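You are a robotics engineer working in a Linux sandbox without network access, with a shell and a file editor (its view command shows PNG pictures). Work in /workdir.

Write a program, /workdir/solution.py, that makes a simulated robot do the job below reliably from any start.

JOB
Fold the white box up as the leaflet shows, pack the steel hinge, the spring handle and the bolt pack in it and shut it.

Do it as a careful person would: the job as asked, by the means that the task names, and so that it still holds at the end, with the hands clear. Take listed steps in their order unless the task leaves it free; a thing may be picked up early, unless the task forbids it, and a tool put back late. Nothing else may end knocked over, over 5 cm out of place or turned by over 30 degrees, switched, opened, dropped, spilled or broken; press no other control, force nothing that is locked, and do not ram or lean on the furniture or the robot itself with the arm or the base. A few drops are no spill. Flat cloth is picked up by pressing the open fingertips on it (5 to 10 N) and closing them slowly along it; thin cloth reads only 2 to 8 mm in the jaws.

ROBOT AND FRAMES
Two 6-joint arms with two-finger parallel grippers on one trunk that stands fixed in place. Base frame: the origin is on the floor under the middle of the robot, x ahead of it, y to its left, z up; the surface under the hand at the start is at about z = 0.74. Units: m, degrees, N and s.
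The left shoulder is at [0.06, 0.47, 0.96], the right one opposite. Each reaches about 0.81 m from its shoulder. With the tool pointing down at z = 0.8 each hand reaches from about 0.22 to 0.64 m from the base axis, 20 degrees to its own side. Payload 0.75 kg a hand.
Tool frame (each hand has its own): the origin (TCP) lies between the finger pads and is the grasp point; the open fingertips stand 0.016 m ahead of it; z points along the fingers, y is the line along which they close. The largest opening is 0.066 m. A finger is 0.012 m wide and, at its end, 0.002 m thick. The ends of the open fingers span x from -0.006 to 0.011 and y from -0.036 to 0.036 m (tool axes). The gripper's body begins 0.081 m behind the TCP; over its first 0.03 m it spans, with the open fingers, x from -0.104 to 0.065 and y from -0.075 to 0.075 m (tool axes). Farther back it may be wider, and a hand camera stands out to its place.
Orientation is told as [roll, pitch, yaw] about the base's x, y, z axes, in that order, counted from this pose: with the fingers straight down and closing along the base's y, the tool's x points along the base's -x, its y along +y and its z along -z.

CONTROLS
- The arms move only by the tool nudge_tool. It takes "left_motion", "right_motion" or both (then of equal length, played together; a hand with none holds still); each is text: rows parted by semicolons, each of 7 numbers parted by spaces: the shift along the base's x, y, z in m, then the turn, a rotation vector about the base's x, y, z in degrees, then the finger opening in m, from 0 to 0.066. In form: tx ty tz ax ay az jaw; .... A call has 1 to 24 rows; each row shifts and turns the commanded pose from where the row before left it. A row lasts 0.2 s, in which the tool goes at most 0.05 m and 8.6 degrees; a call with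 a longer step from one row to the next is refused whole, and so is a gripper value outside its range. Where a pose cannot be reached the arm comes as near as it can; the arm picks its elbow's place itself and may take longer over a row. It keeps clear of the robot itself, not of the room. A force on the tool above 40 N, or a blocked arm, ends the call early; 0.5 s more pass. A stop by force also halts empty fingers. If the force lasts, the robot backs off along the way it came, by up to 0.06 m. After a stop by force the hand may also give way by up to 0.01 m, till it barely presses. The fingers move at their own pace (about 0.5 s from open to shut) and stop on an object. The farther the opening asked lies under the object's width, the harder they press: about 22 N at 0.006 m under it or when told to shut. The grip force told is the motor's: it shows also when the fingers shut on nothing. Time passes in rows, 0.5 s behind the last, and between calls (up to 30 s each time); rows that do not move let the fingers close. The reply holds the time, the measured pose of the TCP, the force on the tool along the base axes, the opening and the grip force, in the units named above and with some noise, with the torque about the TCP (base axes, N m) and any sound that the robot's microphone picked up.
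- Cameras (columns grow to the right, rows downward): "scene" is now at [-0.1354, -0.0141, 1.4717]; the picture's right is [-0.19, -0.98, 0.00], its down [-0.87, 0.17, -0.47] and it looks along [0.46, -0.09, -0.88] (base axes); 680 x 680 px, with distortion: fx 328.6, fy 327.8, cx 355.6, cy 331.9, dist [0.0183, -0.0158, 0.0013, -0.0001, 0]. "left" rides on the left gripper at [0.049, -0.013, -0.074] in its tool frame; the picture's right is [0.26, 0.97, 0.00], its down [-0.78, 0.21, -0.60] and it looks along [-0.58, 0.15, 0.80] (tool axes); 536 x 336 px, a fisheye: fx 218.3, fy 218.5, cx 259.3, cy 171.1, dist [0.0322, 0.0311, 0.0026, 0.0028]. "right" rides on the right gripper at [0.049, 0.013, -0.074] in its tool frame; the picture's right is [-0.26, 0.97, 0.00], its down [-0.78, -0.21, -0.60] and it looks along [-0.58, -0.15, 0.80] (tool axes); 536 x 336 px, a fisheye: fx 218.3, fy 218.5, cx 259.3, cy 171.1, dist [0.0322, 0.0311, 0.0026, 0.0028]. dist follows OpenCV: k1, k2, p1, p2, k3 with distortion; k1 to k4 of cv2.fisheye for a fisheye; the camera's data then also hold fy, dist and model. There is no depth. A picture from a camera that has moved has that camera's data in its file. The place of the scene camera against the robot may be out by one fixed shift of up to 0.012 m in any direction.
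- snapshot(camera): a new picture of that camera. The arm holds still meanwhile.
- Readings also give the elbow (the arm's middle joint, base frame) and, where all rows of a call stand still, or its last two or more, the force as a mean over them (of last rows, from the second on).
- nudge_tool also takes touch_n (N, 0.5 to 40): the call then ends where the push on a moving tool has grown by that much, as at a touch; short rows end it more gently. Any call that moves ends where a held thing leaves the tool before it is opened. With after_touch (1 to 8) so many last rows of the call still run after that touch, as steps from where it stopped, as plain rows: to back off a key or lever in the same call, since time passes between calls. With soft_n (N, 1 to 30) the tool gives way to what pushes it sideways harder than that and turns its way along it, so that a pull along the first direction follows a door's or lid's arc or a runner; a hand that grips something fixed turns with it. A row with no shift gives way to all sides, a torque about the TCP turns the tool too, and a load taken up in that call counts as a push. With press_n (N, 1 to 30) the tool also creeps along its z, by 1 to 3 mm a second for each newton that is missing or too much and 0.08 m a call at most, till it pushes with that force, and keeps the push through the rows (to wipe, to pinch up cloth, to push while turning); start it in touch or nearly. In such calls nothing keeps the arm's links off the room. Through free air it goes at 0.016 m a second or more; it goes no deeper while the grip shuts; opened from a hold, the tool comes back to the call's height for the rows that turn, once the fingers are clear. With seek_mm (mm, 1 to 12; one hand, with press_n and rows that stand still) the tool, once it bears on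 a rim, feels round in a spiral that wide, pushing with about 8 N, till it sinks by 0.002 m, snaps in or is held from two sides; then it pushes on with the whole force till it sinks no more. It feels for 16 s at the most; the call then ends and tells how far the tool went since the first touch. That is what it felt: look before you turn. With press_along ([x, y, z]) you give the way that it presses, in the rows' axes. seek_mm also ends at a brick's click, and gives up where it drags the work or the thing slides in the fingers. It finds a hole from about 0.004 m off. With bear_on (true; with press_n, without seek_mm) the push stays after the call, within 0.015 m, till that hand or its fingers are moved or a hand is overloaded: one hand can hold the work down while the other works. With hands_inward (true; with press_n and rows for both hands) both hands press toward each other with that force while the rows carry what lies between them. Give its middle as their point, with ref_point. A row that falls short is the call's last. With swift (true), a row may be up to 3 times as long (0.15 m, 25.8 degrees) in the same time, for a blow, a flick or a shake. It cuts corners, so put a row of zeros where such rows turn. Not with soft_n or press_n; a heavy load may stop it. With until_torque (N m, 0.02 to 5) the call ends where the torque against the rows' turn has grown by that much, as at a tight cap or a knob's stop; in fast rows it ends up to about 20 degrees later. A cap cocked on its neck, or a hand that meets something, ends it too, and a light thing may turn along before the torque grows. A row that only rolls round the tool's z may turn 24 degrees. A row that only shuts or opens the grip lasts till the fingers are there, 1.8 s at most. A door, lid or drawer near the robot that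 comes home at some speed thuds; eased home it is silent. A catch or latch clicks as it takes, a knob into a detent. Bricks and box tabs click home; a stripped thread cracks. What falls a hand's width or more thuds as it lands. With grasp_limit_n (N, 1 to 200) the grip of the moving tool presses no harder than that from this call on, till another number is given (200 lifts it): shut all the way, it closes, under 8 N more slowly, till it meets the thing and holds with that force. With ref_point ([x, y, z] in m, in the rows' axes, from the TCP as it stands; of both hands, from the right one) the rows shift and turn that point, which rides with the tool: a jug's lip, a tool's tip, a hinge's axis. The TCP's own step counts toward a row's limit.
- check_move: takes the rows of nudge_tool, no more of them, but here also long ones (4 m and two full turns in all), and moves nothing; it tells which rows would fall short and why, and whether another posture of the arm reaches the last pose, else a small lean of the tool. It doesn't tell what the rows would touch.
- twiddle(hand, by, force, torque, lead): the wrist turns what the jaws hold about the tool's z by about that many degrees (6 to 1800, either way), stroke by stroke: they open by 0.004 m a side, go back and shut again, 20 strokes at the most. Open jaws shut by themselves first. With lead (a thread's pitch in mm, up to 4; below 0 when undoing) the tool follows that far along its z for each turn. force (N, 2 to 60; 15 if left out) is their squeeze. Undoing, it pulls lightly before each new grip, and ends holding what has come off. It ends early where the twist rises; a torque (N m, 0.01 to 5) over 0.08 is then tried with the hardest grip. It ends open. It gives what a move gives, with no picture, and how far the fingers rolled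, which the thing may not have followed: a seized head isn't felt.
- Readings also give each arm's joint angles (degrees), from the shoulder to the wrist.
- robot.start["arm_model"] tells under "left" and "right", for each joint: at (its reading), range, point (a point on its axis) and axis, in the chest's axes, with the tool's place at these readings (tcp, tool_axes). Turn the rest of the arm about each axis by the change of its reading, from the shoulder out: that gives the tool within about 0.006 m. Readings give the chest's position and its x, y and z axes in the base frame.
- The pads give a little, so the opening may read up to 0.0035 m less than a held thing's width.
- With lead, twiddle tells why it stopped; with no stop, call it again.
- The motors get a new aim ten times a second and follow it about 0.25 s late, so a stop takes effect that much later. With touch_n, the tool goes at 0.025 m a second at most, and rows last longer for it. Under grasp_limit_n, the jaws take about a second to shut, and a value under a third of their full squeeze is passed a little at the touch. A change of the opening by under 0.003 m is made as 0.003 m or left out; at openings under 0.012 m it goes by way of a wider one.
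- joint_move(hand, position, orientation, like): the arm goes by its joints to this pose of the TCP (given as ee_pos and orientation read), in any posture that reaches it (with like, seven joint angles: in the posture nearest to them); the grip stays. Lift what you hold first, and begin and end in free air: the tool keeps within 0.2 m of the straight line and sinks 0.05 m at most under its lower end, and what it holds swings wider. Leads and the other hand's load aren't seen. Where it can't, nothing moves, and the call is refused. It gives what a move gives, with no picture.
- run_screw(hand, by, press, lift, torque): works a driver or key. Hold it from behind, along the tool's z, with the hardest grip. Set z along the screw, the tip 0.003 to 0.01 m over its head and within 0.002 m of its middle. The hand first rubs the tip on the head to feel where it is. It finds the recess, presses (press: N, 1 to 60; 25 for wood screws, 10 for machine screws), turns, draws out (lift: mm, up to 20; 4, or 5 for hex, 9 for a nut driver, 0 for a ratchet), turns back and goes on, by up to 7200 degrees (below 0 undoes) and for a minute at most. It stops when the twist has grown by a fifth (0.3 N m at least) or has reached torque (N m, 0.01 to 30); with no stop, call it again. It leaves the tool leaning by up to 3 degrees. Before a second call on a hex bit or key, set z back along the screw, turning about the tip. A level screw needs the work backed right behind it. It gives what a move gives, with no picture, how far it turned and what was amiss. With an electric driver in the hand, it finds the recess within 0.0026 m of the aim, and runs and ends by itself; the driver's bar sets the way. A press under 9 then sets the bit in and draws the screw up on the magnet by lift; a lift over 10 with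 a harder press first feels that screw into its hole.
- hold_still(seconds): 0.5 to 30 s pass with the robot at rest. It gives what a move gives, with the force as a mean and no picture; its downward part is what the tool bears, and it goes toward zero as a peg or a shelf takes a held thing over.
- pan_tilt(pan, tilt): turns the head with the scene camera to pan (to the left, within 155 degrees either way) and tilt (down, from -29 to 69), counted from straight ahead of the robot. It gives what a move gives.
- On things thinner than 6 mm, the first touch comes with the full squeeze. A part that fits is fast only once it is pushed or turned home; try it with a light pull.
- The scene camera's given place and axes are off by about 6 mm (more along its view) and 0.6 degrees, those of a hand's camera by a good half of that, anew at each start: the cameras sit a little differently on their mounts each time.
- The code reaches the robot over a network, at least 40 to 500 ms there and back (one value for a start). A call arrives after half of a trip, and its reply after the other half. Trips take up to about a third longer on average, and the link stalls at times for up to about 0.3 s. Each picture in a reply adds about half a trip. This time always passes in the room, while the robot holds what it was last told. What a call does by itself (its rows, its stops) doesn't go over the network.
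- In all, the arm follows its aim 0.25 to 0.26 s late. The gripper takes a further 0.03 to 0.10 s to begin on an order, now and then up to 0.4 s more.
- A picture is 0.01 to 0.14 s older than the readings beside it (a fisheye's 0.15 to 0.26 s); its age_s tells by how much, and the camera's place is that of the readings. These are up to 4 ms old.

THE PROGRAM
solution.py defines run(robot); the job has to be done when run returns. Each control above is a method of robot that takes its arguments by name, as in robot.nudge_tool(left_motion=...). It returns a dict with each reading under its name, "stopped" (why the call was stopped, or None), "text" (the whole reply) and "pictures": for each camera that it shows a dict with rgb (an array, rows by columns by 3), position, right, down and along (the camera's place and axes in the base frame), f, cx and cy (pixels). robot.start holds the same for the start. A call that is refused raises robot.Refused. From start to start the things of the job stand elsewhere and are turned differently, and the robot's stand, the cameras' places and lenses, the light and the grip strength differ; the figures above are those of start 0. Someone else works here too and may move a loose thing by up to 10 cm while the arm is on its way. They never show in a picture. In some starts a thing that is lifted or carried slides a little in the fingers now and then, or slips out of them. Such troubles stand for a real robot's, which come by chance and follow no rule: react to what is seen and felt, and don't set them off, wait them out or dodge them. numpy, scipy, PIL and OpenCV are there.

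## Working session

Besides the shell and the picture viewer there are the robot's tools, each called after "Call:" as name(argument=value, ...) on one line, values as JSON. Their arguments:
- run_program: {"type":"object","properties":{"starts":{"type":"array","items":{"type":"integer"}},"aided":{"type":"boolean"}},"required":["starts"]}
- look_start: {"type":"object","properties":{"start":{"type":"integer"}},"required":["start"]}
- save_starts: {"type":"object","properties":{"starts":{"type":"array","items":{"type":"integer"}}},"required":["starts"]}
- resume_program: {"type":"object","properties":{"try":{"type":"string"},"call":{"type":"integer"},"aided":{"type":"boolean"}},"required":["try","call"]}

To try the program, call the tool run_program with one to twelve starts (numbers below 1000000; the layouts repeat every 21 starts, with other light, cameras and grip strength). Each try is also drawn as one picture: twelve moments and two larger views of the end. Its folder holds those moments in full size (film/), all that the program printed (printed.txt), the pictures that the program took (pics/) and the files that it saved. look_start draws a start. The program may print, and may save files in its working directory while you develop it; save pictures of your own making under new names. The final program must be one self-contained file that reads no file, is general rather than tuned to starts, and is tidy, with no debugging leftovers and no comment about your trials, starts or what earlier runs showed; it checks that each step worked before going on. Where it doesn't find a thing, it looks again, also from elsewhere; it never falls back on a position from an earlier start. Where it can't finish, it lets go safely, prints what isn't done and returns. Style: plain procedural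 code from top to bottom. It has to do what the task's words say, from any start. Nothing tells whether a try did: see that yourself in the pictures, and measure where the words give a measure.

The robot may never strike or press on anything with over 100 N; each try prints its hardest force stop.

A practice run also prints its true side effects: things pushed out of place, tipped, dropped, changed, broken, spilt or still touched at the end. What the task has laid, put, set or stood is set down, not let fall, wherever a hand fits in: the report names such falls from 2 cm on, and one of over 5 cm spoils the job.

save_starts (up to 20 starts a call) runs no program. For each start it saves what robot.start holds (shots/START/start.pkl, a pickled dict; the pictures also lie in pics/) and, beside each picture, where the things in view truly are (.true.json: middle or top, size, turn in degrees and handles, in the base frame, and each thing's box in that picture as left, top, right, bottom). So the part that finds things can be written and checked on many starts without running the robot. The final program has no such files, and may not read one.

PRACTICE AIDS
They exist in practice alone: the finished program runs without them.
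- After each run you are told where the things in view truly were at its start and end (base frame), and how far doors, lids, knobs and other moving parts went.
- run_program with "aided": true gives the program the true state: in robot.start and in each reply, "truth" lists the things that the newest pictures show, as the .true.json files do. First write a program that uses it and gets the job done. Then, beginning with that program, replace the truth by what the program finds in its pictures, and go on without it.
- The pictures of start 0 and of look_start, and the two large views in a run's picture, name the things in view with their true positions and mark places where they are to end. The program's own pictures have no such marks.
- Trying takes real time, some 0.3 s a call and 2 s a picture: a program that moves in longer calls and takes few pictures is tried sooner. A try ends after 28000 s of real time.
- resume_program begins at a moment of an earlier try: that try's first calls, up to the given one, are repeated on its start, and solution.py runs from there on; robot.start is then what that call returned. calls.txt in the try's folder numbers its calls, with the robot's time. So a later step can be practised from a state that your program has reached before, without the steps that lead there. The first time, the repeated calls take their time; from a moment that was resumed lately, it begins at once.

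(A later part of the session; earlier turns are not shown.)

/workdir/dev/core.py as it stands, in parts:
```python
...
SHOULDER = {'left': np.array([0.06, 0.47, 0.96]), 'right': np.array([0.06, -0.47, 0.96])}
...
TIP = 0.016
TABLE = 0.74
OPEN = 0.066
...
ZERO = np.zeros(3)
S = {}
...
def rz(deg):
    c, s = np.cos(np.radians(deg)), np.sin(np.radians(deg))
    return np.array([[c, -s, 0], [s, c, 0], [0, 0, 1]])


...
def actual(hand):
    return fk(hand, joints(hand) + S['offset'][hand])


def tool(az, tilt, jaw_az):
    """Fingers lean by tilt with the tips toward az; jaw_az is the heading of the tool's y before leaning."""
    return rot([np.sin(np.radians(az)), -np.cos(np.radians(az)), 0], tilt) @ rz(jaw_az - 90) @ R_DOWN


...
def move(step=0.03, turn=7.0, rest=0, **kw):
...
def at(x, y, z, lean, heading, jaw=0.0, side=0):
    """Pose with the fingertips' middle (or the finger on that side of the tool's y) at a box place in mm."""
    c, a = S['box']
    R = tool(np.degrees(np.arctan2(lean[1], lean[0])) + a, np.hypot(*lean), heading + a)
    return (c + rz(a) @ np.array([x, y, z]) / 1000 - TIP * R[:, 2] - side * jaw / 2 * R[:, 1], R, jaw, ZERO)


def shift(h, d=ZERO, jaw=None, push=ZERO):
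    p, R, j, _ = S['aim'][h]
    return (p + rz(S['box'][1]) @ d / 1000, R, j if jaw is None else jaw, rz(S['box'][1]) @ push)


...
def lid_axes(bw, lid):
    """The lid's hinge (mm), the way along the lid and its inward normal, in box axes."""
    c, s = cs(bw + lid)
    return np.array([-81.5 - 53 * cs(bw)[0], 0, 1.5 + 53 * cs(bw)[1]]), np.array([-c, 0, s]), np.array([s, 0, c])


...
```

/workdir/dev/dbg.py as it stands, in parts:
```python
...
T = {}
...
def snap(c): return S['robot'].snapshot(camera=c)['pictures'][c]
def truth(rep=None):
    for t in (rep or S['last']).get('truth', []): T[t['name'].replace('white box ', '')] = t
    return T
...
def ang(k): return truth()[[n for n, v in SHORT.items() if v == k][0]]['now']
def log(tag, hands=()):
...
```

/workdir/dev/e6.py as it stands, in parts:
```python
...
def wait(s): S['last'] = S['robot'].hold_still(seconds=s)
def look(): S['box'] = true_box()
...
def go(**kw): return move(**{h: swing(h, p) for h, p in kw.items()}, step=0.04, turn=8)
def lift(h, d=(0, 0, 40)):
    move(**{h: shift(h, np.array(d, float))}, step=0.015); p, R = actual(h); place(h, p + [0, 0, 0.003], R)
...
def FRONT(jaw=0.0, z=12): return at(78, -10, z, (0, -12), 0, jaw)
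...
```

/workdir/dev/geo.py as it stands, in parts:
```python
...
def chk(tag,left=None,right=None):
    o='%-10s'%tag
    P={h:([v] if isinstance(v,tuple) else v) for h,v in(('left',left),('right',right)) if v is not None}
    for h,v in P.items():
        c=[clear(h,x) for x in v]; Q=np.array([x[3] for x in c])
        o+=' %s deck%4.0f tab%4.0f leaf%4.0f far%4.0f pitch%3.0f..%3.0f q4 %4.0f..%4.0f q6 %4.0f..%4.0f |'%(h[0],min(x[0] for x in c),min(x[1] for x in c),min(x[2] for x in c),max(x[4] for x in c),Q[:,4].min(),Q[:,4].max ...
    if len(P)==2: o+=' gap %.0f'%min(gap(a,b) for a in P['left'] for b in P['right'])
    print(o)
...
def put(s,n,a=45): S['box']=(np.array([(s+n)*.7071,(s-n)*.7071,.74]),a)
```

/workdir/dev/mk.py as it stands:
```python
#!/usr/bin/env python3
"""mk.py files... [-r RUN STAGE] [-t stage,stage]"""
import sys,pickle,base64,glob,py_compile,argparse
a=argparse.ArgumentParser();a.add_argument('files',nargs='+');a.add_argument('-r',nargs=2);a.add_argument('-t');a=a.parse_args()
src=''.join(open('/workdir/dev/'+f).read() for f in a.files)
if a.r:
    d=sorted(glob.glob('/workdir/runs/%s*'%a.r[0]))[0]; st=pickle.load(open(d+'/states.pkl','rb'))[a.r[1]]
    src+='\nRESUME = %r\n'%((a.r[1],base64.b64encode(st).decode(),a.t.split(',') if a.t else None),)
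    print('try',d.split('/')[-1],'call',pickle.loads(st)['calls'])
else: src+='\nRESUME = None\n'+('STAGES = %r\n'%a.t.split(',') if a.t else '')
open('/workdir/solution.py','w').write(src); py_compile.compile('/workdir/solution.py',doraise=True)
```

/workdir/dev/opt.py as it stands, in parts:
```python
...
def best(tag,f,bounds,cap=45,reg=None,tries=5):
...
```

View /workdir/dev/m.png

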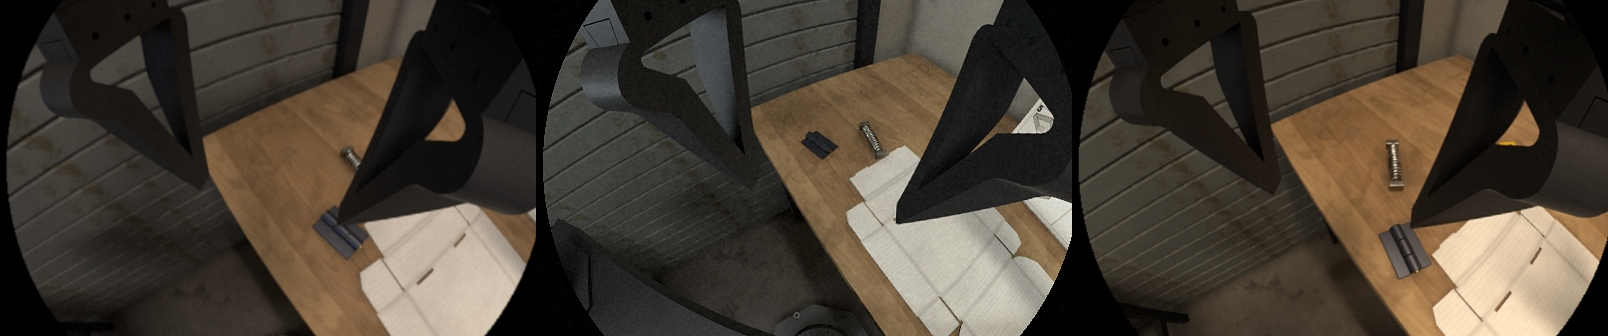

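```bash
cd /workdir/dev; python3 - <<'E'
s=open('e6.py').read()
a=s.index("STAGES")
s=s[:a]+'''def over(xy, z, heading, lean, jaw):
    R = tool(heading, lean, heading + 90)
    return (np.array([xy[0], xy[1], TABLE + z]) - TIP * R[:, 2], R, jaw, ZERO)
def fetch(h, name, width, z, spot, heading, lean=22):
    t = truth()[name]; xy = np.array(t['centre'][:2]); d = xy - SHOULDER[h][:2]; az = np.degrees(np.arctan2(d[1], d[0]))
    yaw = (t['yaw'] - az + 90) % 180 - 90 + az; wide = min(OPEN, width + 0.03)
    go(**{h: over(xy, 0.09, yaw, lean, wide)}); move(**{h: over(xy, z, yaw, lean, wide)}, step=0.015); move(**{h: over(xy, z, yaw, lean, 0)}, rest=3); log('grip', h[0])
    move(**{h: over(xy, 0.10, yaw, lean, 0)}, step=0.015); wait(0.5); log('lifted', h[0])
    c, a = S['box']; to = (c + rz(a) @ [spot[0] / 1000, spot[1] / 1000, 0])[:2]
    go(**{h: over(to, 0.10, a + heading, lean, 0)}); move(**{h: over(to, z + 0.003, a + heading, lean, 0)}, step=0.012, rest=1); log('down', h[0])
    j = S['last'][h + '_opening'] + 0.012
    move(**{h: over(to, z + 0.003, a + heading, lean, j)}, rest=2); move(**{h: over(to, 0.11, a + heading, lean, j)}, step=0.02)
def pack():
    move(left=FRONT(0.03), rest=2); move(left=FRONT(0.03, 90), step=0.02); snap('scene'); look()
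    fetch('left', 'steel hinge', 0.05, 0.001, (-25, 35), 180)
    fetch('left', 'spring handle', 0.024, 0.004, (38, 0), -90)
    go(left=at(130, 100, 150, (-10, -10), 90))
    move(right=shift('right', np.array([0, -60, 60.])))
    fetch('right', 'bolt pack', 0.04, 0.004, (-22, -38), 0, 25)
    move(right=shift('right', np.array([0, -60, 90.]))); go(right=at(-150, -150, 200, (20, 20), 90)); snap('scene'); log('packed')
    for k in ('steel hinge', 'spring handle', 'bolt pack'): print(k, np.round(rz(-S['box'][1]) @ (np.array(T[k]['centre']) - S['box'][0]) * 1000), T[k]['yaw'] - S['box'][1], T[k]['tilt'])
def on_wing(sy, bw, lid, y, u=112, d=24):
    hinge, along, inward = lid_axes(bw, lid); p = hinge + u * along + d * inward
    return at(p[0], sy * y, p[2], (-15, -32) if sy > 0 else (15, 32), 90)
def tuck():
    look(); bw, lid = ang('BW'), ang('LID')
    both = lambda bw, lid, y, **k: dict(left=on_wing(1, bw, lid, y, **k), right=on_wing(-1, bw, lid, y, **k))
    go(**both(bw, lid, 135)); move(**both(bw, lid, 100), step=0.015); move(**both(bw, lid, 79), step=0.006); log('wings', 'lr')
    for b, l in ((65, 12), (90, 15), (92, 30), (92, 42), (92, 54), (92, 62)):
        move(**both(b, l, 79), step=0.012); log('tuck', 'lr')
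    move(**both(92, 62, 130), step=0.012); log('free'); snap('scene')
STAGES = ['setup', 'bring', 'side1', 'side2', 'turn_box', 'ears_front', 'ears_back', 'front', 'roll', 'click', 'lid_up', 'wings', 'flap', 'pack', 'tuck']
'''
open('e6.py','w').write(s)
E
cat > g5.py <<'E'
from opt import *
put(.281,.275,72)
def on_wing(sy, bw, lid, y, u=112, d=24):
    hinge, along, inward = lid_axes(bw, lid); p = hinge + u * along + d * inward
    return at(p[0], sy * y, p[2], (-15, -32) if sy > 0 else (15, 32), 90)
for b,l,y in((42,11,135),(42,11,79),(65,12,79),(90,15,79),(92,42,79),(92,62,79),(92,62,130)): chk('%d %d'%(b,l),on_wing(1,b,l,y),on_wing(-1,b,l,y))
E
python3 g5.py | sed 's/  */ /g'; ./mk.py core.py dbg.py e6.py -r 036 end -t pack,tuck
```

```text
42 11 l deck 55 tab 182 leaf 441 far 513 pitch 44.. 44 q4 -32.. -32 q6 173.. 173 | r deck 288 tab 182 leaf 122 far 543 pitch 91.. 91 q4 31.. 31 q6 -56.. -56 | gap 258
42 11 l deck 86 tab 182 leaf 394 far 538 pitch 46.. 46 q4 -27.. -27 q6 164.. 164 | r deck 238 tab 182 leaf 168 far 501 pitch 83.. 83 q4 33.. 33 q6 -56.. -56 | gap 150
65 12 l deck 113 tab 205 leaf 430 far 491 pitch 40.. 40 q4 -27.. -27 q6 162.. 162 | r deck 263 tab 205 leaf 204 far 550 pitch 90.. 90 q4 34.. 34 q6 -46.. -46 | gap 150
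90 15 l deck 110 tab 198 leaf 459 far 430 pitch 30.. 30 q4 -29.. -29 q6 161.. 161 | r deck 194 tab 198 leaf 233 far 605 pitch104..104 q4 36.. 36 q6 -31.. -31 | gap 150
92 42 l deck 80 tab 160 leaf 464 far 389 pitch 20.. 20 q4 -35.. -35 q6 166.. 166 | r deck 168 tab 160 leaf 238 far 635 pitch100..100 q4 35.. 35 q6 -30.. -30 | gap 150
92 62 l deck 54 tab 123 leaf 457 far 373 pitch 14.. 14 q4 -49.. -49 q6 179.. 179 | r deck 153 tab 123 leaf 242 far 645 pitch 97.. 97 q4 35.. 35 q6 -31.. -31 | gap 150
92 62 l deck 31 tab 123 leaf 499 far 338 pitch 15.. 15 q4 -65.. -65 q6 -161..-161 | r deck 160 tab 123 leaf 215 far 675 pitch 99.. 99 q4 35.. 35 q6 -34.. -34 | gap 248
try 036_start5 call 161
```

```bash
cd /workdir/dev; cat > g5.py <<'E'
from opt import *
put(.281,.275,72)
def on_wing(sy, bw, lid, y, lean, ja, u=112, d=24):
    hinge, along, inward = lid_axes(bw, lid); p = hinge + u * along + d * inward
    return at(p[0], sy * y, p[2], lean, ja)
K=((42,11,135),(42,11,79),(65,12,79),(90,15,79),(92,42,79),(92,62,79),(92,62,115))
best('l',lambda lx,ly,ja:([on_wing(1,b,l,y,(lx,ly),ja) for b,l,y in K],[]),[(-30,30),(-40,-22),(-90,180)])
best('r',lambda lx,ly,ja:([],[on_wing(-1,b,l,y,(lx,ly),ja) for b,l,y in K]),[(0,50),(22,40),(-90,180)])
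for ja in (0,90,180,-90): chk('%d'%ja,[on_wing(1,b,l,y,(-3,-25),ja) for b,l,y in K],[on_wing(-1,b,l,y,(35,24),ja) for b,l,y in K])
E
python3 g5.py | sed 's/  */ /g'
```

```text
l [ -4. -31. 48.] min 47
 l deck 51 tab 133 leaf 394 far 574 pitch 30.. 65 q4 -46.. -28 q6 117.. 137 |
l [ -5. -29. -50.] min 46
 l deck 49 tab 121 leaf 394 far 575 pitch 30.. 65 q4 -42.. -25 q6 18.. 34 |
r [44. 22. 59.] min 55
 r deck 204 tab 98 leaf 107 far 566 pitch 53.. 64 q4 55.. 61 q6 -61.. -34 |
r [44. 22. 48.] min 55
 r deck 204 tab 95 leaf 109 far 566 pitch 53.. 64 q4 54.. 61 q6 -50.. -23 |
0 l deck 43 tab 126 leaf 394 far 588 pitch 33.. 73 q4 -32.. -21 q6 62.. 74 | r deck 196 tab 113 leaf 85 far 593 pitch 63.. 71 q4 43.. 49 q6 12.. 41 | gap 84
90 l deck 50 tab 139 leaf 393 far 588 pitch 33.. 73 q4 -32.. -21 q6 152.. 164 | r deck 196 tab 109 leaf 118 far 593 pitch 63.. 71 q4 43.. 49 q6 -78.. -49 | gap 105
180 l deck 39 tab 132 leaf 394 far 588 pitch 33.. 73 q4 -32.. -21 q6 -118..-106 | r deck 196 tab 105 leaf 129 far 593 pitch 63.. 71 q4 43.. 49 q6 -168..-139 | gap 82
-90 l deck 50 tab 138 leaf 393 far 588 pitch 33.. 73 q4 -32.. -21 q6 -28.. -16 | r deck 196 tab 100 leaf 117 far 593 pitch 63.. 71 q4 43.. 49 q6 102.. 131 | gap 97
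```

```bash
cd /workdir/dev; sed -i 's/(-15, -32) if sy > 0 else (15, 32), 90)/(-6, -26) if sy > 0 else (40, 24), -90 if sy > 0 else 75)/; s/both(92, 62, 130)/both(92, 62, 115)/' e6.py; ./mk.py core.py dbg.py e6.py -r 036 end -t pack,tuck
```

```text
try 036_start5 call 161
```

Call:
resume_program(try="036_start5", call=161, aided=true)

```text
start 5: the program ran to its end; ended at 470 s after 48 calls; force stops 0; side effects: kit box left dust is still touched; picture: runs/037_start5/film.png
truly, at the start (base frame, m): white box middle [0.398, -0.147, 0.742], turned 136.0 degrees; steel hinge middle [0.549, 0.127, 0.749], turned -122.0 degrees; white box inside top [0.397, -0.148, 0.743], turned 136.0 degrees; spring handle middle [0.584, 0.012, 0.752], turned -151.0 degrees; bolt pack middle [0.63, -0.174, 0.75], turned -111.0 degrees; white box left back ear middle [0.404, -0.303, 0.741], turned to 0.0 degrees (shut 90.0, open 0.0); white box left side middle [0.479, -0.226, 0.742], turned to 0.0 degrees (shut 90.0, open 0.0); white box back wall middle [0.322, -0.225, 0.741], turned to 0.0 degrees (shut 90.0, open 0.0); white box left lid wing middle [0.322, -0.372, 0.741], turned to 0.0 degrees (shut 90.0, open 0.0); leaflet middle [0.504, -0.495, 0.873], turned -136.0 degrees; white box lid middle [0.251, -0.298, 0.741], turned to 0.0 degrees (shut 90.0, open 0.0); white box right front ear middle [0.392, 0.009, 0.742], turned to -0.0 degrees (shut 90.0, open 0.0); white box right side middle [0.317, -0.068, 0.742], turned to -0.0 degrees (shut 90.0, open 0.0); white box left front ear middle [0.554, -0.149, 0.742], turned to -0.0 degrees (shut 90.0, open 0.0); white box right back ear middle [0.242, -0.145, 0.741], turned to 0.0 degrees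 (shut 90.0, open 0.0); white box front wall middle [0.474, -0.07, 0.742], turned to -0.0 degrees (shut 90.0, open 0.0)
truly, at the end (base frame, m): white box middle [0.395, 0.01, 0.741], turned 161.0 degrees; white box inside top [0.394, 0.009, 0.743], turned 161.0 degrees; spring handle middle [0.619, 0.07, 0.752], turned 129.0 degrees; white box right side middle [0.312, 0.038, 0.768], turned to 88.7 degrees (shut 90.0, open 0.0); white box left lid wing middle [0.467, -0.059, 0.86], turned to 65.6 degrees (shut 90.0, open 0.0); white box left side middle [0.477, -0.018, 0.768], turned to 88.6 degrees (shut 90.0, open 0.0); white box right lid wing middle [0.296, -0.001, 0.86], turned to 65.6 degrees (shut 90.0, open 0.0); white box right front ear middle [0.365, 0.103, 0.769], turned to 89.6 degrees (shut 90.0, open 0.0); white box left back ear middle [0.424, -0.083, 0.769], turned to 88.8 degrees (shut 90.0, open 0.0); white box right back ear middle [0.315, -0.046, 0.769], turned to 88.8 degrees (shut 90.0, open 0.0); white box wall top middle [0.42, 0.084, 0.795], turned to 80.0 degrees (shut 90.0, open 0.0); white box inner wall middle [0.419, 0.081, 0.77], turned to 99.1 degrees (shut 90.0, open 0.0); white box lid middle [0.375, -0.047, 0.864], turned to 32.9 degrees (shut 90.0, open 0.0); white box front wall middle [0.421, 0.088, 0.768], turned to 89.6 degrees (shut 90.0, open 0.0); white box lid flap middle [0.392, 0.001, 0.939], turned to 54.2 degrees (shut 90.0, open 0.0); white box back wall middle [0.367, -0.071, 0.768], turned to 80.1 degrees (shut 90.0, open 0.0)
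truly, parts that move: white box left back ear turns from 90 (shut) to 0 (open) degrees: 0 at the start, 0 to 90 on the way, 88.8 at the end; white box left side turns from 90 (shut) to 0 (open) degrees: 0 at the start, 0 to 88.8 on the way, 88.6 at the end; white box back wall turns from 90 (shut) to 0 (open) degrees: 0 at the start, 0 to 90.5 on the way, 80.1 at the end; white box left lid wing turns from 90 (shut) to 0 (open) degrees: 0 at the start, 0 to 111.5 on the way, 65.6 at the end; white box lid turns from 90 (shut) to 0 (open) degrees: 0 at the start, -0.6 to 50.2 on the way, 32.9 at the end; white box right front ear turns from 90 (shut) to 0 (open) degrees: -0 at the start, -0 to 89.9 on the way, 89.6 at the end; white box right side turns from 90 (shut) to 0 (open) degrees: -0 at the start, -0 to 89.3 on the way, 88.7 at the end; white box left front ear turns from 90 (shut) to 0 (open) degrees: -0 at the start, -0 to -0 on the way, -0 at the end
s at the shoulder); short by 0.015 m and 0.0 degrees)']
   !! 177 ['left hand out of reach, approached as far as the arm can: row 1 (row 1: joint 2 at its end (1 is at the shoulder); short by 0.007 m and 0.0 degrees)']
177 grip    s279 n272 a73 |RS89 LS89 RF90 RB86 LB85 FW90 WT80 IW99 BW26 LID11 LW60 RW60 FL54 | l 129,-203,71 e 0,0,0 F 3,12,7 j0
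179 lifted  s279 n272 a73 |RS89 LS89 RF90 RB86 LB85 FW90 WT80 IW99 BW26 LID11 LW60 RW60 FL54 | l 132,-194,111 e 3,7,11 F 1,5,3 j0
181 down    s279 n276 a73 |RS89 LS89 RF90 RB86 LB85 FW90 WT80 IW99 BW26 LID11 LW60 RW60 FL54 | l 36,-2,5 e -3,-2,-2 F 8,10,20 j0
188 grip    s279 n276 a73 |RS89 LS89 RF90 RB86 LB85 FW90 WT80 IW99 BW26 LID11 LW60 RW60 FL54 | r -101,-281,1 e -2,-2,-3 F -4,4,4 j39
190 lifted  s279 n276 a73 |RS89 LS89 RF90 RB86 LB85 FW90 WT80 IW99 BW26 LID11 LW60 RW60 FL54 | r -103,-279,89 e -4,-0,-11 F 2,-1,-5 j39
192 down    s279 n276 a73 |RS89 LS89 RF90 RB86 LB82 FW90 WT80 IW99 BW26 LID11 LW60 RW60 FL54 | r -25,-34,4 e -3,3,-3 F -7,4,6 j39
197 packed  s279 n276 a73 |RS89 LS89 RF90 RB86 LB82 FW90 WT80 IW99 BW25 LID10 LW60 RW60 FL54
steel hinge [-26.  31.  12.] 0.0 0
spring handle [ 134. -195.   12.] 57.0 0
bolt pack [-26. -36.  13.] -180.0 0
201 wings   s276 n276 a71 |RS89 LS89 RF90 RB86 LB82 FW90 WT80 IW99 BW24 LID10 LW86 RW86 FL54 | l -210,86,94 e -4,14,-15 F 3,4,2 j0 | r -207,-92,107 e -6,-6,-2 F 2,-8,-2 j0
202 tuck    s284 n275 a70 |RS89 LS89 RF90 RB87 LB87 FW90 WT80 IW99 BW60 LID14 LW80 RW88 FL54 | l -123,88,143 e -9,13,-21 F -10,-4,-0 j0 | r -113,-91,160 e -7,-8,-4 F -5,2,1 j0
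203 tuck    s284 n274 a70 |RS89 LS89 RF90 RB89 LB89 FW90 WT80 IW99 BW85 LID21 LW77 RW88 FL54 | l -48,87,138 e -9,9,-18 F -8,-3,0 j0 | r -39,-91,150 e -8,-11,-6 F -7,3,1 j0
204 tuck    s284 n274 a70 |RS89 LS89 RF90 RB90 LB90 FW90 WT80 IW99 BW90 LID32 LW76 RW88 FL54 | l -18,87,121 e -8,7,-15 F -7,-3,-1 j0 | r -10,-91,131 e -8,-13,-6 F -6,2,1 j0
205 tuck    s285 n274 a70 |RS89 LS89 RF90 RB90 LB90 FW90 WT80 IW99 BW90 LID40 LW77 RW89 FL54 | l -3,87,105 e -8,7,-13 F -5,-2,-2 j0 | r 4,-93,112 e -9,-15,-6 F -7,2,2 j0
206 tuck    s286 n273 a71 |RS89 LS89 RF90 RB90 LB90 FW90 WT80 IW99 BW90 LID43 LW88 RW91 FL54 | l 9,86,82 e -7,6,-16 F -1,1,2 j0 | r 15,-89,92 e -7,-12,-5 F -6,2,2 j0
207 tuck    s286 n273 a71 |RS89 LS89 RF90 RB90 LB90 FW90 WT80 IW99 BW90 LID50 LW88 RW90 FL54 | l 13,86,68 e -8,5,-14 F -1,2,3 j0 | r 20,-89,77 e -7,-12,-5 F -6,2,2 j0
208 free    s286 n272 a71 |RS89 LS89 RF90 RB89 LB89 FW90 WT80 IW99 BW90 LID33 LW66 RW66 FL54
```

```bash
cd /workdir/dev; python3 - <<'E'
s=open('e6.py').read()
s=s.replace("0.024, 0.004, (38, 0), -90)","0.024, 0.004, (38, 0), -90, 36)").replace("u=112, d=24","u=114, d=30")
a=s.index("def tuck"); b=s.index("STAGES")
s=s[:a]+'''def track(tag, gain=0.7, most=0.025, step=0.012, **paths):
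    extra = S.setdefault('extra', {})
    for poses in zip(*paths.values()):
        goals = dict(zip(paths, poses))
        ok = move(**{h: (g[0] + extra.get(h, ZERO),) + g[1:] for h, g in goals.items()}, step=step)
        for h, g in goals.items(): extra[h] = np.clip(extra.get(h, ZERO) + gain * (g[0] - actual(h)[0]), -most, most)
        log(tag, [h[0] for h in paths])
def tuck():
    look(); bw, lid = ang('BW'), ang('LID')
    both = lambda *L: dict(left=[on_wing(1, *k) for k in L], right=[on_wing(-1, *k) for k in L])
    go(left=on_wing(1, bw, lid, 135), right=on_wing(-1, bw, lid, 135)); move(**both((bw, lid, 100)), step=0.015)
    S['extra'] = {}
    track('tuck', **both((bw, lid, 77), (45, 12, 78), (65, 12, 78), (88, 15, 78), (92, 25, 78), (92, 36, 78), (92, 48, 79), (92, 60, 82)))
    move(**both((92, 60, 115)), step=0.012); log('free'); snap('scene')
'''+s[b:]
open('e6.py','w').write(s)
E
./mk.py core.py dbg.py e6.py -r 036 end -t pack,tuck
```

```text
try 036_start5 call 161
```

Call:
resume_program(try="036_start5", call=161, aided=true)

```text
start 5: the program ran to its end; ended at 471 s after 49 calls; force stops 0; side effects: none; picture: runs/038_start5/film.png
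truly, at the start (base frame, m): white box middle [0.398, -0.147, 0.742], turned 136.0 degrees; steel hinge middle [0.549, 0.127, 0.749], turned -122.0 degrees; white box inside top [0.397, -0.148, 0.743], turned 136.0 degrees; spring handle middle [0.584, 0.012, 0.752], turned -151.0 degrees; bolt pack middle [0.63, -0.174, 0.75], turned -111.0 degrees; white box left back ear middle [0.404, -0.303, 0.741], turned to 0.0 degrees (shut 90.0, open 0.0); white box left side middle [0.479, -0.226, 0.742], turned to 0.0 degrees (shut 90.0, open 0.0); white box back wall middle [0.322, -0.225, 0.741], turned to 0.0 degrees (shut 90.0, open 0.0); white box left lid wing middle [0.322, -0.372, 0.741], turned to 0.0 degrees (shut 90.0, open 0.0); leaflet middle [0.504, -0.495, 0.873], turned -136.0 degrees; white box lid middle [0.251, -0.298, 0.741], turned to 0.0 degrees (shut 90.0, open 0.0); white box right front ear middle [0.392, 0.009, 0.742], turned to -0.0 degrees (shut 90.0, open 0.0); white box right side middle [0.317, -0.068, 0.742], turned to -0.0 degrees (shut 90.0, open 0.0); white box left front ear middle [0.554, -0.149, 0.742], turned to -0.0 degrees (shut 90.0, open 0.0); white box right back ear middle [0.242, -0.145, 0.741], turned to 0.0 degrees (shut 90.0, open 0.0); white box front wall middle [0.474, -0.07, 0.742], turned to -0.0 degrees (shut 90.0, open 0.0)
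truly, at the end (base frame, m): white box middle [0.385, 0.011, 0.741], turned 159.0 degrees; steel hinge middle [0.346, -0.001, 0.752], turned 68.0 degrees; white box inside top [0.385, 0.01, 0.743], turned 159.0 degrees; spring handle middle [0.398, 0.04, 0.755], turned 158.0 degrees; bolt pack middle [0.411, -0.03, 0.753], turned -112.0 degrees; white box left side middle [0.467, -0.019, 0.768], turned to 88.7 degrees (shut 90.0, open 0.0); white box right side middle [0.305, 0.042, 0.768], turned to 90.5 degrees (shut 90.0, open 0.0); white box wall top middle [0.413, 0.085, 0.795], turned to 80.1 degrees (shut 90.0, open 0.0); white box right back ear middle [0.304, -0.044, 0.768], turned to 86.7 degrees (shut 90.0, open 0.0); white box inner wall middle [0.412, 0.081, 0.77], turned to 99.0 degrees (shut 90.0, open 0.0); white box left back ear middle [0.411, -0.084, 0.769], turned to 85.5 degrees (shut 90.0, open 0.0); white box front wall middle [0.414, 0.088, 0.768], turned to 89.6 degrees (shut 90.0, open 0.0); white box back wall middle [0.348, -0.088, 0.752], turned to 22.8 degrees (shut 90.0, open 0.0); white box right lid wing middle [0.235, -0.133, 0.821], turned to 65.5 degrees (shut 90.0, open 0.0); white box left lid wing middle [0.404, -0.196, 0.821], turned to 65.1 degrees (shut 90.0, open 0.0); white box lid middle [0.317, -0.171, 0.804], turned to 10.2 degrees (shut 90.0, open 0.0)
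truly, parts that move: white box left back ear turns from 90 (shut) to 0 (open) degrees: 0 at the start, 0 to 86.3 on the way, 85.5 at the end; white box left side turns from 90 (shut) to 0 (open) degrees: 0 at the start, 0 to 88.8 on the way, 88.7 at the end; white box back wall turns from 90 (shut) to 0 (open) degrees: 0 at the start, 0 to 52.1 on the way, 22.8 at the end; white box left lid wing turns from 90 (shut) to 0 (open) degrees: 0 at the start, 0 to 98.1 on the way, 65.1 at the end; white box lid turns from 90 (shut) to 0 (open) degrees: 0 at the start, 0 to 16.9 on the way, 10.2 at the end; white box right front ear turns from 90 (shut) to 0 (open) degrees: -0 at the start, -0 to 89.9 on the way, 89.6 at the end; white box right side turns from 90 (shut) to 0 (open) degrees: -0 at the start, -0 to 90.5 on the way, 90.5 at the end; white box left front ear turns from 90 (shut) to 0 (open) degrees: -0 at the start, -0 to 89.7 on the way, 89.7 at the end
74 |RS89 LS89 RF90 LF90 RB86 LB85 FW90 WT80 IW99 BW26 LID11 LW60 RW60 FL54 | l 126,-205,7 e 1,-2,3 F 0,3,2 j23
179 lifted  s279 n272 a74 |RS89 LS89 RF90 LF90 RB86 LB85 FW90 WT80 IW99 BW26 LID11 LW60 RW60 FL54 | l 128,-202,93 e 2,0,-7 F -0,-3,-6 j23
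181 down    s279 n272 a74 |RS90 LS89 RF90 LF90 RB86 LB85 FW90 WT80 IW99 BW26 LID11 LW60 RW60 FL54 | l 32,-4,11 e -5,-1,4 F 3,6,5 j23
188 grip    s283 n270 a74 |RS90 LS89 RF90 LF90 RB86 LB85 FW90 WT80 IW99 BW25 LID10 LW60 RW60 FL54 | r -113,-282,1 e -3,-2,-3 F -3,2,4 j39
190 lifted  s283 n270 a74 |RS90 LS89 RF90 LF90 RB86 LB85 FW90 WT80 IW99 BW25 LID10 LW60 RW60 FL54 | r -114,-281,90 e -4,-1,-10 F 0,-1,-4 j39
192 down    s283 n270 a74 |RS90 LS89 RF90 LF90 RB86 LB85 FW90 WT80 IW99 BW25 LID10 LW60 RW60 FL54 | r -31,-39,7 e -2,1,-0 F -4,2,8 j39
197 packed  s283 n272 a74 |RS90 LS89 RF90 LF90 RB86 LB83 FW90 WT80 IW99 BW25 LID10 LW60 RW60 FL54
steel hinge [-22.  34.  12.] 1.0 0
spring handle [36.  1. 15.] 91.0 0
bolt pack [-25. -37.  13.] -179.0 0
201 tuck    s281 n272 a73 |RS90 LS89 RF90 LF90 RB86 LB83 FW90 WT80 IW99 BW24 LID9 LW92 RW91 FL54 | l -210,86,114 e -4,13,0 F 2,4,1 j0 | r -207,-88,112 e -5,-6,-2 F 3,-8,-2 j0
202 tuck    s282 n271 a73 |RS90 LS89 RF90 LF90 RB87 LB85 FW90 WT80 IW99 BW39 LID14 LW98 RW105 FL54 | l -162,77,148 e -8,12,-3 F -12,-5,0 j0 | r -158,-84,150 e -7,-7,-3 F -2,-1,-2 j0
203 tuck    s280 n264 a69 |RS90 LS89 RF90 LF90 RB88 LB86 FW90 WT80 IW99 BW52 LID17 LW83 RW66 FL54 | l -102,51,168 e -3,-0,-1 F -8,-7,-0 j0 | r -95,-94,165 e -6,-6,-5 F -5,4,1 j0
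204 tuck    s280 n264 a69 |RS90 LS89 RF90 LF90 RB87 LB86 FW90 WT80 IW99 BW23 LID17 LW65 RW66 FL54 | l -34,63,163 e -2,-1,3 F -6,-5,-1 j0 | r -20,-83,157 e -4,-1,-6 F -6,5,1 j0
205 tuck    s280 n264 a69 |RS90 LS89 RF90 LF90 RB87 LB86 FW90 WT80 IW99 BW23 LID17 LW65 RW66 FL54 | l -8,70,144 e -2,-0,3 F -5,-4,-1 j0 | r 7,-83,142 e -3,-0,-5 F -6,5,-0 j0
206 tuck    s280 n264 a69 |RS90 LS89 RF90 LF90 RB87 LB86 FW90 WT80 IW99 BW23 LID17 LW65 RW66 FL54 | l 6,71,126 e -3,-0,3 F -3,-3,-3 j0 | r 21,-84,125 e -3,-0,-6 F -7,4,2 j0
207 tuck    s280 n264 a69 |RS90 LS89 RF90 LF90 RB87 LB86 FW90 WT80 IW99 BW23 LID17 LW65 RW66 FL54 | l 18,73,104 e -4,-1,2 F -1,-0,3 j0 | r 34,-85,103 e -3,-1,-7 F -7,4,1 j0
208 tuck    s280 n264 a69 |RS90 LS89 RF90 LF90 RB87 LB86 FW90 WT80 IW99 BW23 LID17 LW65 RW66 FL54 | l 28,77,82 e -3,-0,3 F -1,-0,2 j0 | r 41,-86,81 e -3,-1,-7 F -8,4,3 j0
209 free    s280 n264 a69 |RS90 LS89 RF90 LF90 RB87 LB86 FW90 WT80 IW99 BW23 LID17 LW65 RW66 FL54
```

```bash
cd /workdir/dev; python3 - <<'E'
s=open('e6.py').read()
a=s.index("def tuck"); b=s.index("STAGES")
s=s[:a]+'''def on_lid(bw, lid, y, u=105, w=-1.5, jaw=0.052, lean=(40, 28)):
    hinge, along, inward = lid_axes(bw, lid); p = hinge + u * along + w * inward
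    return at(p[0], y, p[2], lean, 90, jaw, 1)
def raise_lid():
    look(); bw, lid = ang('BW'), ang('LID')
    H = lambda bw, lid, u, w, t=52: on_lid(bw, lid, -60, u, w, 0.0, (t, 10))
    go(right=H(bw, lid, 200, 20), left=on_wing(1, 90, 20, 135, d=22)); move(right=[H(bw, lid, 190, -35), H(bw, lid, 135, -25)], step=0.02); log('under', 'r')
    move(right=[H(b, 12, 135, -10) for b in (45, 60, 75)], step=0.02); log('up', 'r')
    move(right=[on_lid(88, 15, -68, 120), on_lid(92, 20, -68)], step=0.02); log('up', 'r'); snap('scene')
def tuck():
    both = lambda *L: dict(left=[on_wing(1, 92, l, y, d=22) for l, y in L], right=[on_lid(92, l, 46 - y) for l, y in L])
    move(**both((20, 105)), step=0.015); S['extra'] = {}
    track('tuck', **both((20, 80), (22, 80), (30, 80), (40, 80), (50, 81), (58, 84)))
    move(left=on_wing(1, 92, 58, 120, d=12), right=on_lid(92, 60, -20, jaw=0.0, lean=(38, 12)), step=0.012); log('free', 'r')
def shut():
    R = lambda l: on_lid(91, l, -20, 110, jaw=0.0, lean=(38, 12))
    L = lambda x, z: at(x, 15, z, (-25, -10), 0)
    go(left=L(135, 100)); move(left=L(125, 70), right=R(70), step=0.012); S['extra'] = {}
    track('flap', left=[L(90, 70), L(62, 70), L(62, 70), L(63, 70), L(70, 70)], right=[R(70), R(70), R(71), R(77), R(82)])
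    move(left=L(110, 90), step=0.012)
    track('shut', right=[R(87), R(91), R(92)])
    lift('right', (-20, 0, 60)); log('free'); wait(10); snap('scene'); log('later')
'''+s[b:].replace("'tuck']","'raise_lid', 'tuck', 'shut']")
open('e6.py','w').write(s)
E
./mk.py core.py dbg.py e6.py -r 038 tuck -t raise_lid,tuck,shut
```

```text
try 038_start5 call 197
```

Call:
resume_program(try="038_start5", call=197, aided=true)

```text
start 5: the program ran to its end; ended at 450 s after 1 calls; force stops 0; side effects: none; picture: runs/039_start5/film.png
truly, at the start (base frame, m): white box middle [0.398, -0.147, 0.742], turned 136.0 degrees; steel hinge middle [0.549, 0.127, 0.749], turned -122.0 degrees; white box inside top [0.397, -0.148, 0.743], turned 136.0 degrees; spring handle middle [0.584, 0.012, 0.752], turned -151.0 degrees; bolt pack middle [0.63, -0.174, 0.75], turned -111.0 degrees; white box left back ear middle [0.404, -0.303, 0.741], turned to 0.0 degrees (shut 90.0, open 0.0); white box left side middle [0.479, -0.226, 0.742], turned to 0.0 degrees (shut 90.0, open 0.0); white box back wall middle [0.322, -0.225, 0.741], turned to 0.0 degrees (shut 90.0, open 0.0); white box left lid wing middle [0.322, -0.372, 0.741], turned to 0.0 degrees (shut 90.0, open 0.0); leaflet middle [0.504, -0.495, 0.873], turned -136.0 degrees; white box lid middle [0.251, -0.298, 0.741], turned to 0.0 degrees (shut 90.0, open 0.0); white box right front ear middle [0.392, 0.009, 0.742], turned to -0.0 degrees (shut 90.0, open 0.0); white box right side middle [0.317, -0.068, 0.742], turned to -0.0 degrees (shut 90.0, open 0.0); white box left front ear middle [0.554, -0.149, 0.742], turned to -0.0 degrees (shut 90.0, open 0.0); white box right back ear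 middle [0.242, -0.145, 0.741], turned to 0.0 degrees (shut 90.0, open 0.0); white box front wall middle [0.474, -0.07, 0.742], turned to -0.0 degrees (shut 90.0, open 0.0)
truly, at the end (base frame, m): white box middle [0.392, 0.008, 0.741], turned 164.0 degrees; steel hinge middle [0.353, -0.007, 0.752], turned 73.0 degrees; white box inside top [0.391, 0.006, 0.743], turned 164.0 degrees; spring handle middle [0.402, 0.038, 0.755], turned 163.0 degrees; bolt pack middle [0.42, -0.032, 0.753], turned -107.0 degrees; white box left lid wing middle [0.428, -0.195, 0.824], turned to 60.1 degrees (shut 90.0, open 0.0); white box wall top middle [0.413, 0.083, 0.795], turned to 80.1 degrees (shut 90.0, open 0.0); white box front wall middle [0.414, 0.086, 0.768], turned to 89.6 degrees (shut 90.0, open 0.0); white box inner wall middle [0.412, 0.08, 0.77], turned to 99.0 degrees (shut 90.0, open 0.0); white box lid flap middle [0.32, -0.237, 0.874], turned to 54.5 degrees (shut 90.0, open 0.0); white box right side middle [0.309, 0.032, 0.768], turned to 90.5 degrees (shut 90.0, open 0.0); white box lid middle [0.338, -0.177, 0.808], turned to 10.4 degrees (shut 90.0, open 0.0); white box left back ear middle [0.424, -0.087, 0.769], turned to 83.0 degrees (shut 90.0, open 0.0); white box left side middle [0.475, -0.016, 0.768], turned to 88.7 degrees (shut 90.0, open 0.0); white box back wall middle [0.362, -0.094, 0.753], turned to 24.9 degrees (shut 90.0, open 0.0); white box right back ear middle [0.314, -0.053, 0.768], turned to 86.4 degrees (shut 90.0, open 0.0)
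truly, parts that move: white box left back ear turns from 90 (shut) to 0 (open) degrees: 0 at the start, 0 to 85.4 on the way, 83 at the end; white box left side turns from 90 (shut) to 0 (open) degrees: 0 at the start, 0 to 88.8 on the way, 88.7 at the end; white box back wall turns from 90 (shut) to 0 (open) degrees: 0 at the start, 0 to 26.4 on the way, 24.9 at the end; white box left lid wing turns from 90 (shut) to 0 (open) degrees: 0 at the start, 0 to 60.1 on the way, 60.1 at the end; white box lid turns from 90 (shut) to 0 (open) degrees: 0 at the start, 0 to 11 on the way, 10.4 at the end; white box right front ear turns from 90 (shut) to 0 (open) degrees: -0 at the start, -0 to 89.9 on the way, 89.6 at the end; white box right side turns from 90 (shut) to 0 (open) degrees: -0 at the start, -0 to 90.5 on the way, 90.5 at the end; white box left front ear turns from 90 (shut) to 0 (open) degrees: -0 at the start, -0 to 89.7 on the way, 89.7 at the end
Traceback (most recent call last):
  File "solution.py", line 278, in run
    globals()[name]()
    ~~~~~~~~~~~~~~~^^
  File "solution.py", line 458, in raise_lid
    look(); bw, lid = ang('BW'), ang('LID')
                      ~~~^^^^^^
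  File "solution.py", line 254, in ang
    def ang(k): return truth()[[n for n, v in SHORT.items() if v == k][0]]['now']
                       ~~~~~~~^^^^^^^^^^^^^^^^^^^^^^^^^^^^^^^^^^^^^^^^^^^^
KeyError: 'back wall'
```

```bash
cd /workdir/dev; python3 - <<'E'
s=open('e6.py').read()
s=s.replace("def raise_lid():\n    look(); bw, lid = ang('BW'), ang('LID')","def raise_lid():\n    look(); bw, lid = 25, 10")
open('e6.py','w').write(s)
E
./mk.py core.py dbg.py e6.py -r 038 tuck -t raise_lid,tuck,shut
```

```text
try 038_start5 call 197
```

Call:
resume_program(try="038_start5", call=197, aided=true)

```text
start 5: the program ran to its end; ended at 500 s after 30 calls; force stops 0; side effects: kit box lid is still touched; picture: runs/040_start5/film.png
truly, at the start (base frame, m): white box middle [0.398, -0.147, 0.742], turned 136.0 degrees; steel hinge middle [0.549, 0.127, 0.749], turned -122.0 degrees; white box inside top [0.397, -0.148, 0.743], turned 136.0 degrees; spring handle middle [0.584, 0.012, 0.752], turned -151.0 degrees; bolt pack middle [0.63, -0.174, 0.75], turned -111.0 degrees; white box left back ear middle [0.404, -0.303, 0.741], turned to 0.0 degrees (shut 90.0, open 0.0); white box left side middle [0.479, -0.226, 0.742], turned to 0.0 degrees (shut 90.0, open 0.0); white box back wall middle [0.322, -0.225, 0.741], turned to 0.0 degrees (shut 90.0, open 0.0); white box left lid wing middle [0.322, -0.372, 0.741], turned to 0.0 degrees (shut 90.0, open 0.0); leaflet middle [0.504, -0.495, 0.873], turned -136.0 degrees; white box lid middle [0.251, -0.298, 0.741], turned to 0.0 degrees (shut 90.0, open 0.0); white box right front ear middle [0.392, 0.009, 0.742], turned to -0.0 degrees (shut 90.0, open 0.0); white box right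 side middle [0.317, -0.068, 0.742], turned to -0.0 degrees (shut 90.0, open 0.0); white box left front ear middle [0.554, -0.149, 0.742], turned to -0.0 degrees (shut 90.0, open 0.0); white box right back ear middle [0.242, -0.145, 0.741], turned to 0.0 degrees (shut 90.0, open 0.0); white box front wall middle [0.474, -0.07, 0.742], turned to -0.0 degrees (shut 90.0, open 0.0)
truly, at the end (base frame, m): white box middle [0.515, 0.052, 0.741], turned 134.0 degrees; steel hinge middle [0.476, 0.056, 0.752], turned 43.0 degrees; white box inside top [0.514, 0.051, 0.743], turned 134.0 degrees; spring handle middle [0.544, 0.073, 0.755], turned 133.0 degrees; bolt pack middle [0.522, 0.001, 0.753], turned -138.0 degrees; white box lid middle [0.45, -0.013, 0.868], turned to 22.7 degrees (shut 90.0, open 0.0); white box right lid wing middle [0.4, 0.065, 0.87], turned to 65.5 degrees (shut 90.0, open 0.0); white box right side middle [0.455, 0.114, 0.768], turned to 89.8 degrees (shut 90.0, open 0.0); white box right back ear middle [0.419, 0.038, 0.768], turned to 88.5 degrees (shut 90.0, open 0.0); white box back wall middle [0.451, -0.011, 0.767], turned to 71.8 degrees (shut 90.0, open 0.0); white box lid flap middle [0.467, 0.004, 0.957], turned to 50.9 degrees (shut 90.0, open 0.0); white box left lid wing middle [0.527, -0.064, 0.87], turned to 65.0 degrees (shut 90.0, open 0.0); white box left back ear middle [0.499, -0.045, 0.769], turned to 88.1 degrees (shut 90.0, open 0.0); white box wall top middle [0.572, 0.107, 0.795], turned to 80.1 degrees (shut 90.0, open 0.0); white box inner wall middle [0.569, 0.104, 0.77], turned to 99.0 degrees (shut 90.0, open 0.0); white box front wall middle [0.574, 0.109, 0.768], turned to 89.6 degrees (shut 90.0, open 0.0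)
truly, parts that move: white box left back ear turns from 90 (shut) to 0 (open) degrees: 0 at the start, 0 to 92.1 on the way, 88.1 at the end; white box left side turns from 90 (shut) to 0 (open) degrees: 0 at the start, 0 to 88.7 on the way, 88.6 at the end; white box back wall turns from 90 (shut) to 0 (open) degrees: 0 at the start, 0 to 90.5 on the way, 71.8 at the end; white box left lid wing turns from 90 (shut) to 0 (open) degrees: 0 at the start, 0 to 80.2 on the way, 65 at the end; white box lid turns from 90 (shut) to 0 (open) degrees: 0 at the start, 0 to 40.3 on the way, 22.7 at the end; white box right front ear turns from 90 (shut) to 0 (open) degrees: -0 at the start, -0 to -0 on the way, -0 at the end; white box right side turns from 90 (shut) to 0 (open) degrees: -0 at the start, -0 to 90.5 on the way, 89.8 at the end; white box left front ear turns from 90 (shut) to 0 (open) degrees: -0 at the start, -0 to -0 on the way, -0 at the end
6,4,1 j52
206 tuck    s283 n272 a74 |RS90 LS89 RB90 LB90 FW90 WT80 IW99 BW90 LID22 LW65 RW91 FL54 | l -24,87,155 e -7,7,3 F 5,7,1 j0 | r -44,-66,134 e -6,-9,-7 F 5,-8,-2 j52
207 tuck    s283 n272 a74 |RS90 LS89 RB90 LB90 FW90 WT80 IW99 BW90 LID24 LW69 RW95 FL54 | l -18,85,149 e -9,9,1 F -6,-0,-1 j0 | r -37,-65,139 e -8,-14,-6 F -1,-3,-3 j52
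208 tuck    s284 n273 a75 |RS90 LS89 RB90 LB90 FW90 WT80 IW99 BW90 LID31 LW75 RW96 FL54 | l -5,85,141 e -13,11,2 F -5,1,-0 j0 | r -26,-64,133 e -10,-20,-5 F -7,-1,1 j52
209 tuck    s286 n274 a75 |RS90 LS89 RB90 LB90 FW90 WT80 IW99 BW90 LID40 LW80 RW96 FL54 | l 10,85,126 e -14,12,4 F -6,1,0 j0 | r -14,-64,122 e -14,-28,-5 F -8,1,3 j52
210 tuck    s298 n270 a76 |RS90 LS88 RB90 LB90 FW90 WT80 IW99 BW90 LID40 LW80 RW96 FL54 | l 14,84,108 e -11,8,4 F -2,5,4 j0 | r -11,-64,120 e -15,-36,5 F -10,-1,10 j53
211 tuck    s310 n262 a77 |RS90 LS88 RB90 LB92 FW90 WT80 IW99 BW90 LID40 LW79 RW96 FL54 | l 11,82,91 e -6,3,3 F -1,3,4 j0 | r -11,-65,119 e -11,-39,24 F -14,-0,20 j53
212 free    s305 n230 a82 |RS90 LS88 RB90 LB90 FW90 WT80 IW99 BW90 LID40 LW65 RW86 FL54 | r -39,-50,101 e -6,-9,-4 F 5,-5,-1 j0
215 flap    s397 n317 a41 |RS90 LS89 RB89 LB88 FW90 WT80 IW99 BW75 LID29 LW65 RW85 FL54 | l -44,96,72 e 5,-3,2 F -0,6,2 j0 | r -89,31,85 e -2,-3,-7 F -6,-0,2 j0
216 flap    s400 n327 a44 |RS90 LS89 RB89 LB88 FW90 WT80 IW99 BW76 LID24 LW65 RW79 FL54 | l -73,96,71 e 3,-3,2 F 1,7,2 j0 | r -91,48,87 e -4,-1,-9 F -4,0,-1 j0
217 flap    s400 n328 a45 |RS90 LS89 RB89 LB89 FW90 WT80 IW99 BW77 LID24 LW65 RW78 FL54 | l -71,98,70 e 2,-5,2 F 1,4,2 j0 | r -87,53,90 e -3,1,-7 F -9,-0,1 j0
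218 flap    s400 n328 a45 |RS90 LS89 RB89 LB89 FW90 WT80 IW99 BW81 LID24 LW65 RW66 FL54 | l -71,103,66 e 1,-1,-2 F -0,-7,-2 j0 | r -83,52,80 e -2,0,-6 F -8,-0,2 j0
219 flap    s400 n328 a45 |RS90 LS89 RB89 LB89 FW90 WT80 IW99 BW85 LID22 LW65 RW66 FL51 | l -65,104,71 e -0,-2,1 F 0,-8,-4 j0 | r -82,53,70 e -2,0,-6 F -7,0,3 j0
221 shut    s400 n328 a45 |RS90 LS89 RB90 LB89 FW90 WT80 IW99 BW88 LID22 LW65 RW66 FL51 | r -82,53,61 e -2,-0,-5 F -7,-1,3 j0
222 shut    s401 n327 a44 |RS90 LS89 RB90 LB90 FW90 WT80 IW99 BW90 LID22 LW65 RW66 FL51 | r -84,51,52 e -2,0,-6 F -5,-1,1 j0
223 shut    s401 n327 a44 |RS90 LS89 RB90 LB90 FW90 WT80 IW99 BW90 LID22 LW65 RW66 FL51 | r -84,51,50 e -3,0,-6 F -7,-0,5 j0
225 free    s401 n327 a44 |RS90 LS89 RB88 LB88 FW90 WT80 IW99 BW72 LID23 LW65 RW66 FL51
227 later   s401 n327 a44 |RS90 LS89 RB88 LB88 FW90 WT80 IW99 BW72 LID23 LW65 RW66 FL51
```

```bash
cd /workdir/dev; python3 - <<'E'
s=open('e6.py').read()
a=s.index("def tuck"); b=s.index("def shut")
s=s[:a]+'''def tuck():
    look(); bw, lid = 25, 10
    both = lambda *L: dict(left=[on_wing(1, *k, u=105, d=19) for k in L], right=[on_wing(-1, *k, u=105, d=19) for k in L])
    go(**{h: v[0] for h, v in both((bw, lid, 135)).items()}); move(**both((bw, lid, 100)), step=0.015)
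    S['extra'] = {}
    track('tuck', most=0.03, **both((bw, lid, 80), (45, 12, 85), (65, 13, 85), (88, 16, 85), (92, 25, 80), (92, 27, 80), (92, 37, 80), (92, 48, 81), (92, 60, 84)))
    move(**both((92, 60, 115)), step=0.012); log('free'); snap('scene')
    if ang('LID') < 48: raise Exception('not in')
    go(right=on_lid(92, 60, -20, w=-40, jaw=0.0, lean=(38, 12)))
'''+s[b:]
open('e6.py','w').write(s)
E
./mk.py core.py dbg.py e6.py -r 038 tuck -t tuck,shut
```

```text
try 038_start5 call 197
```

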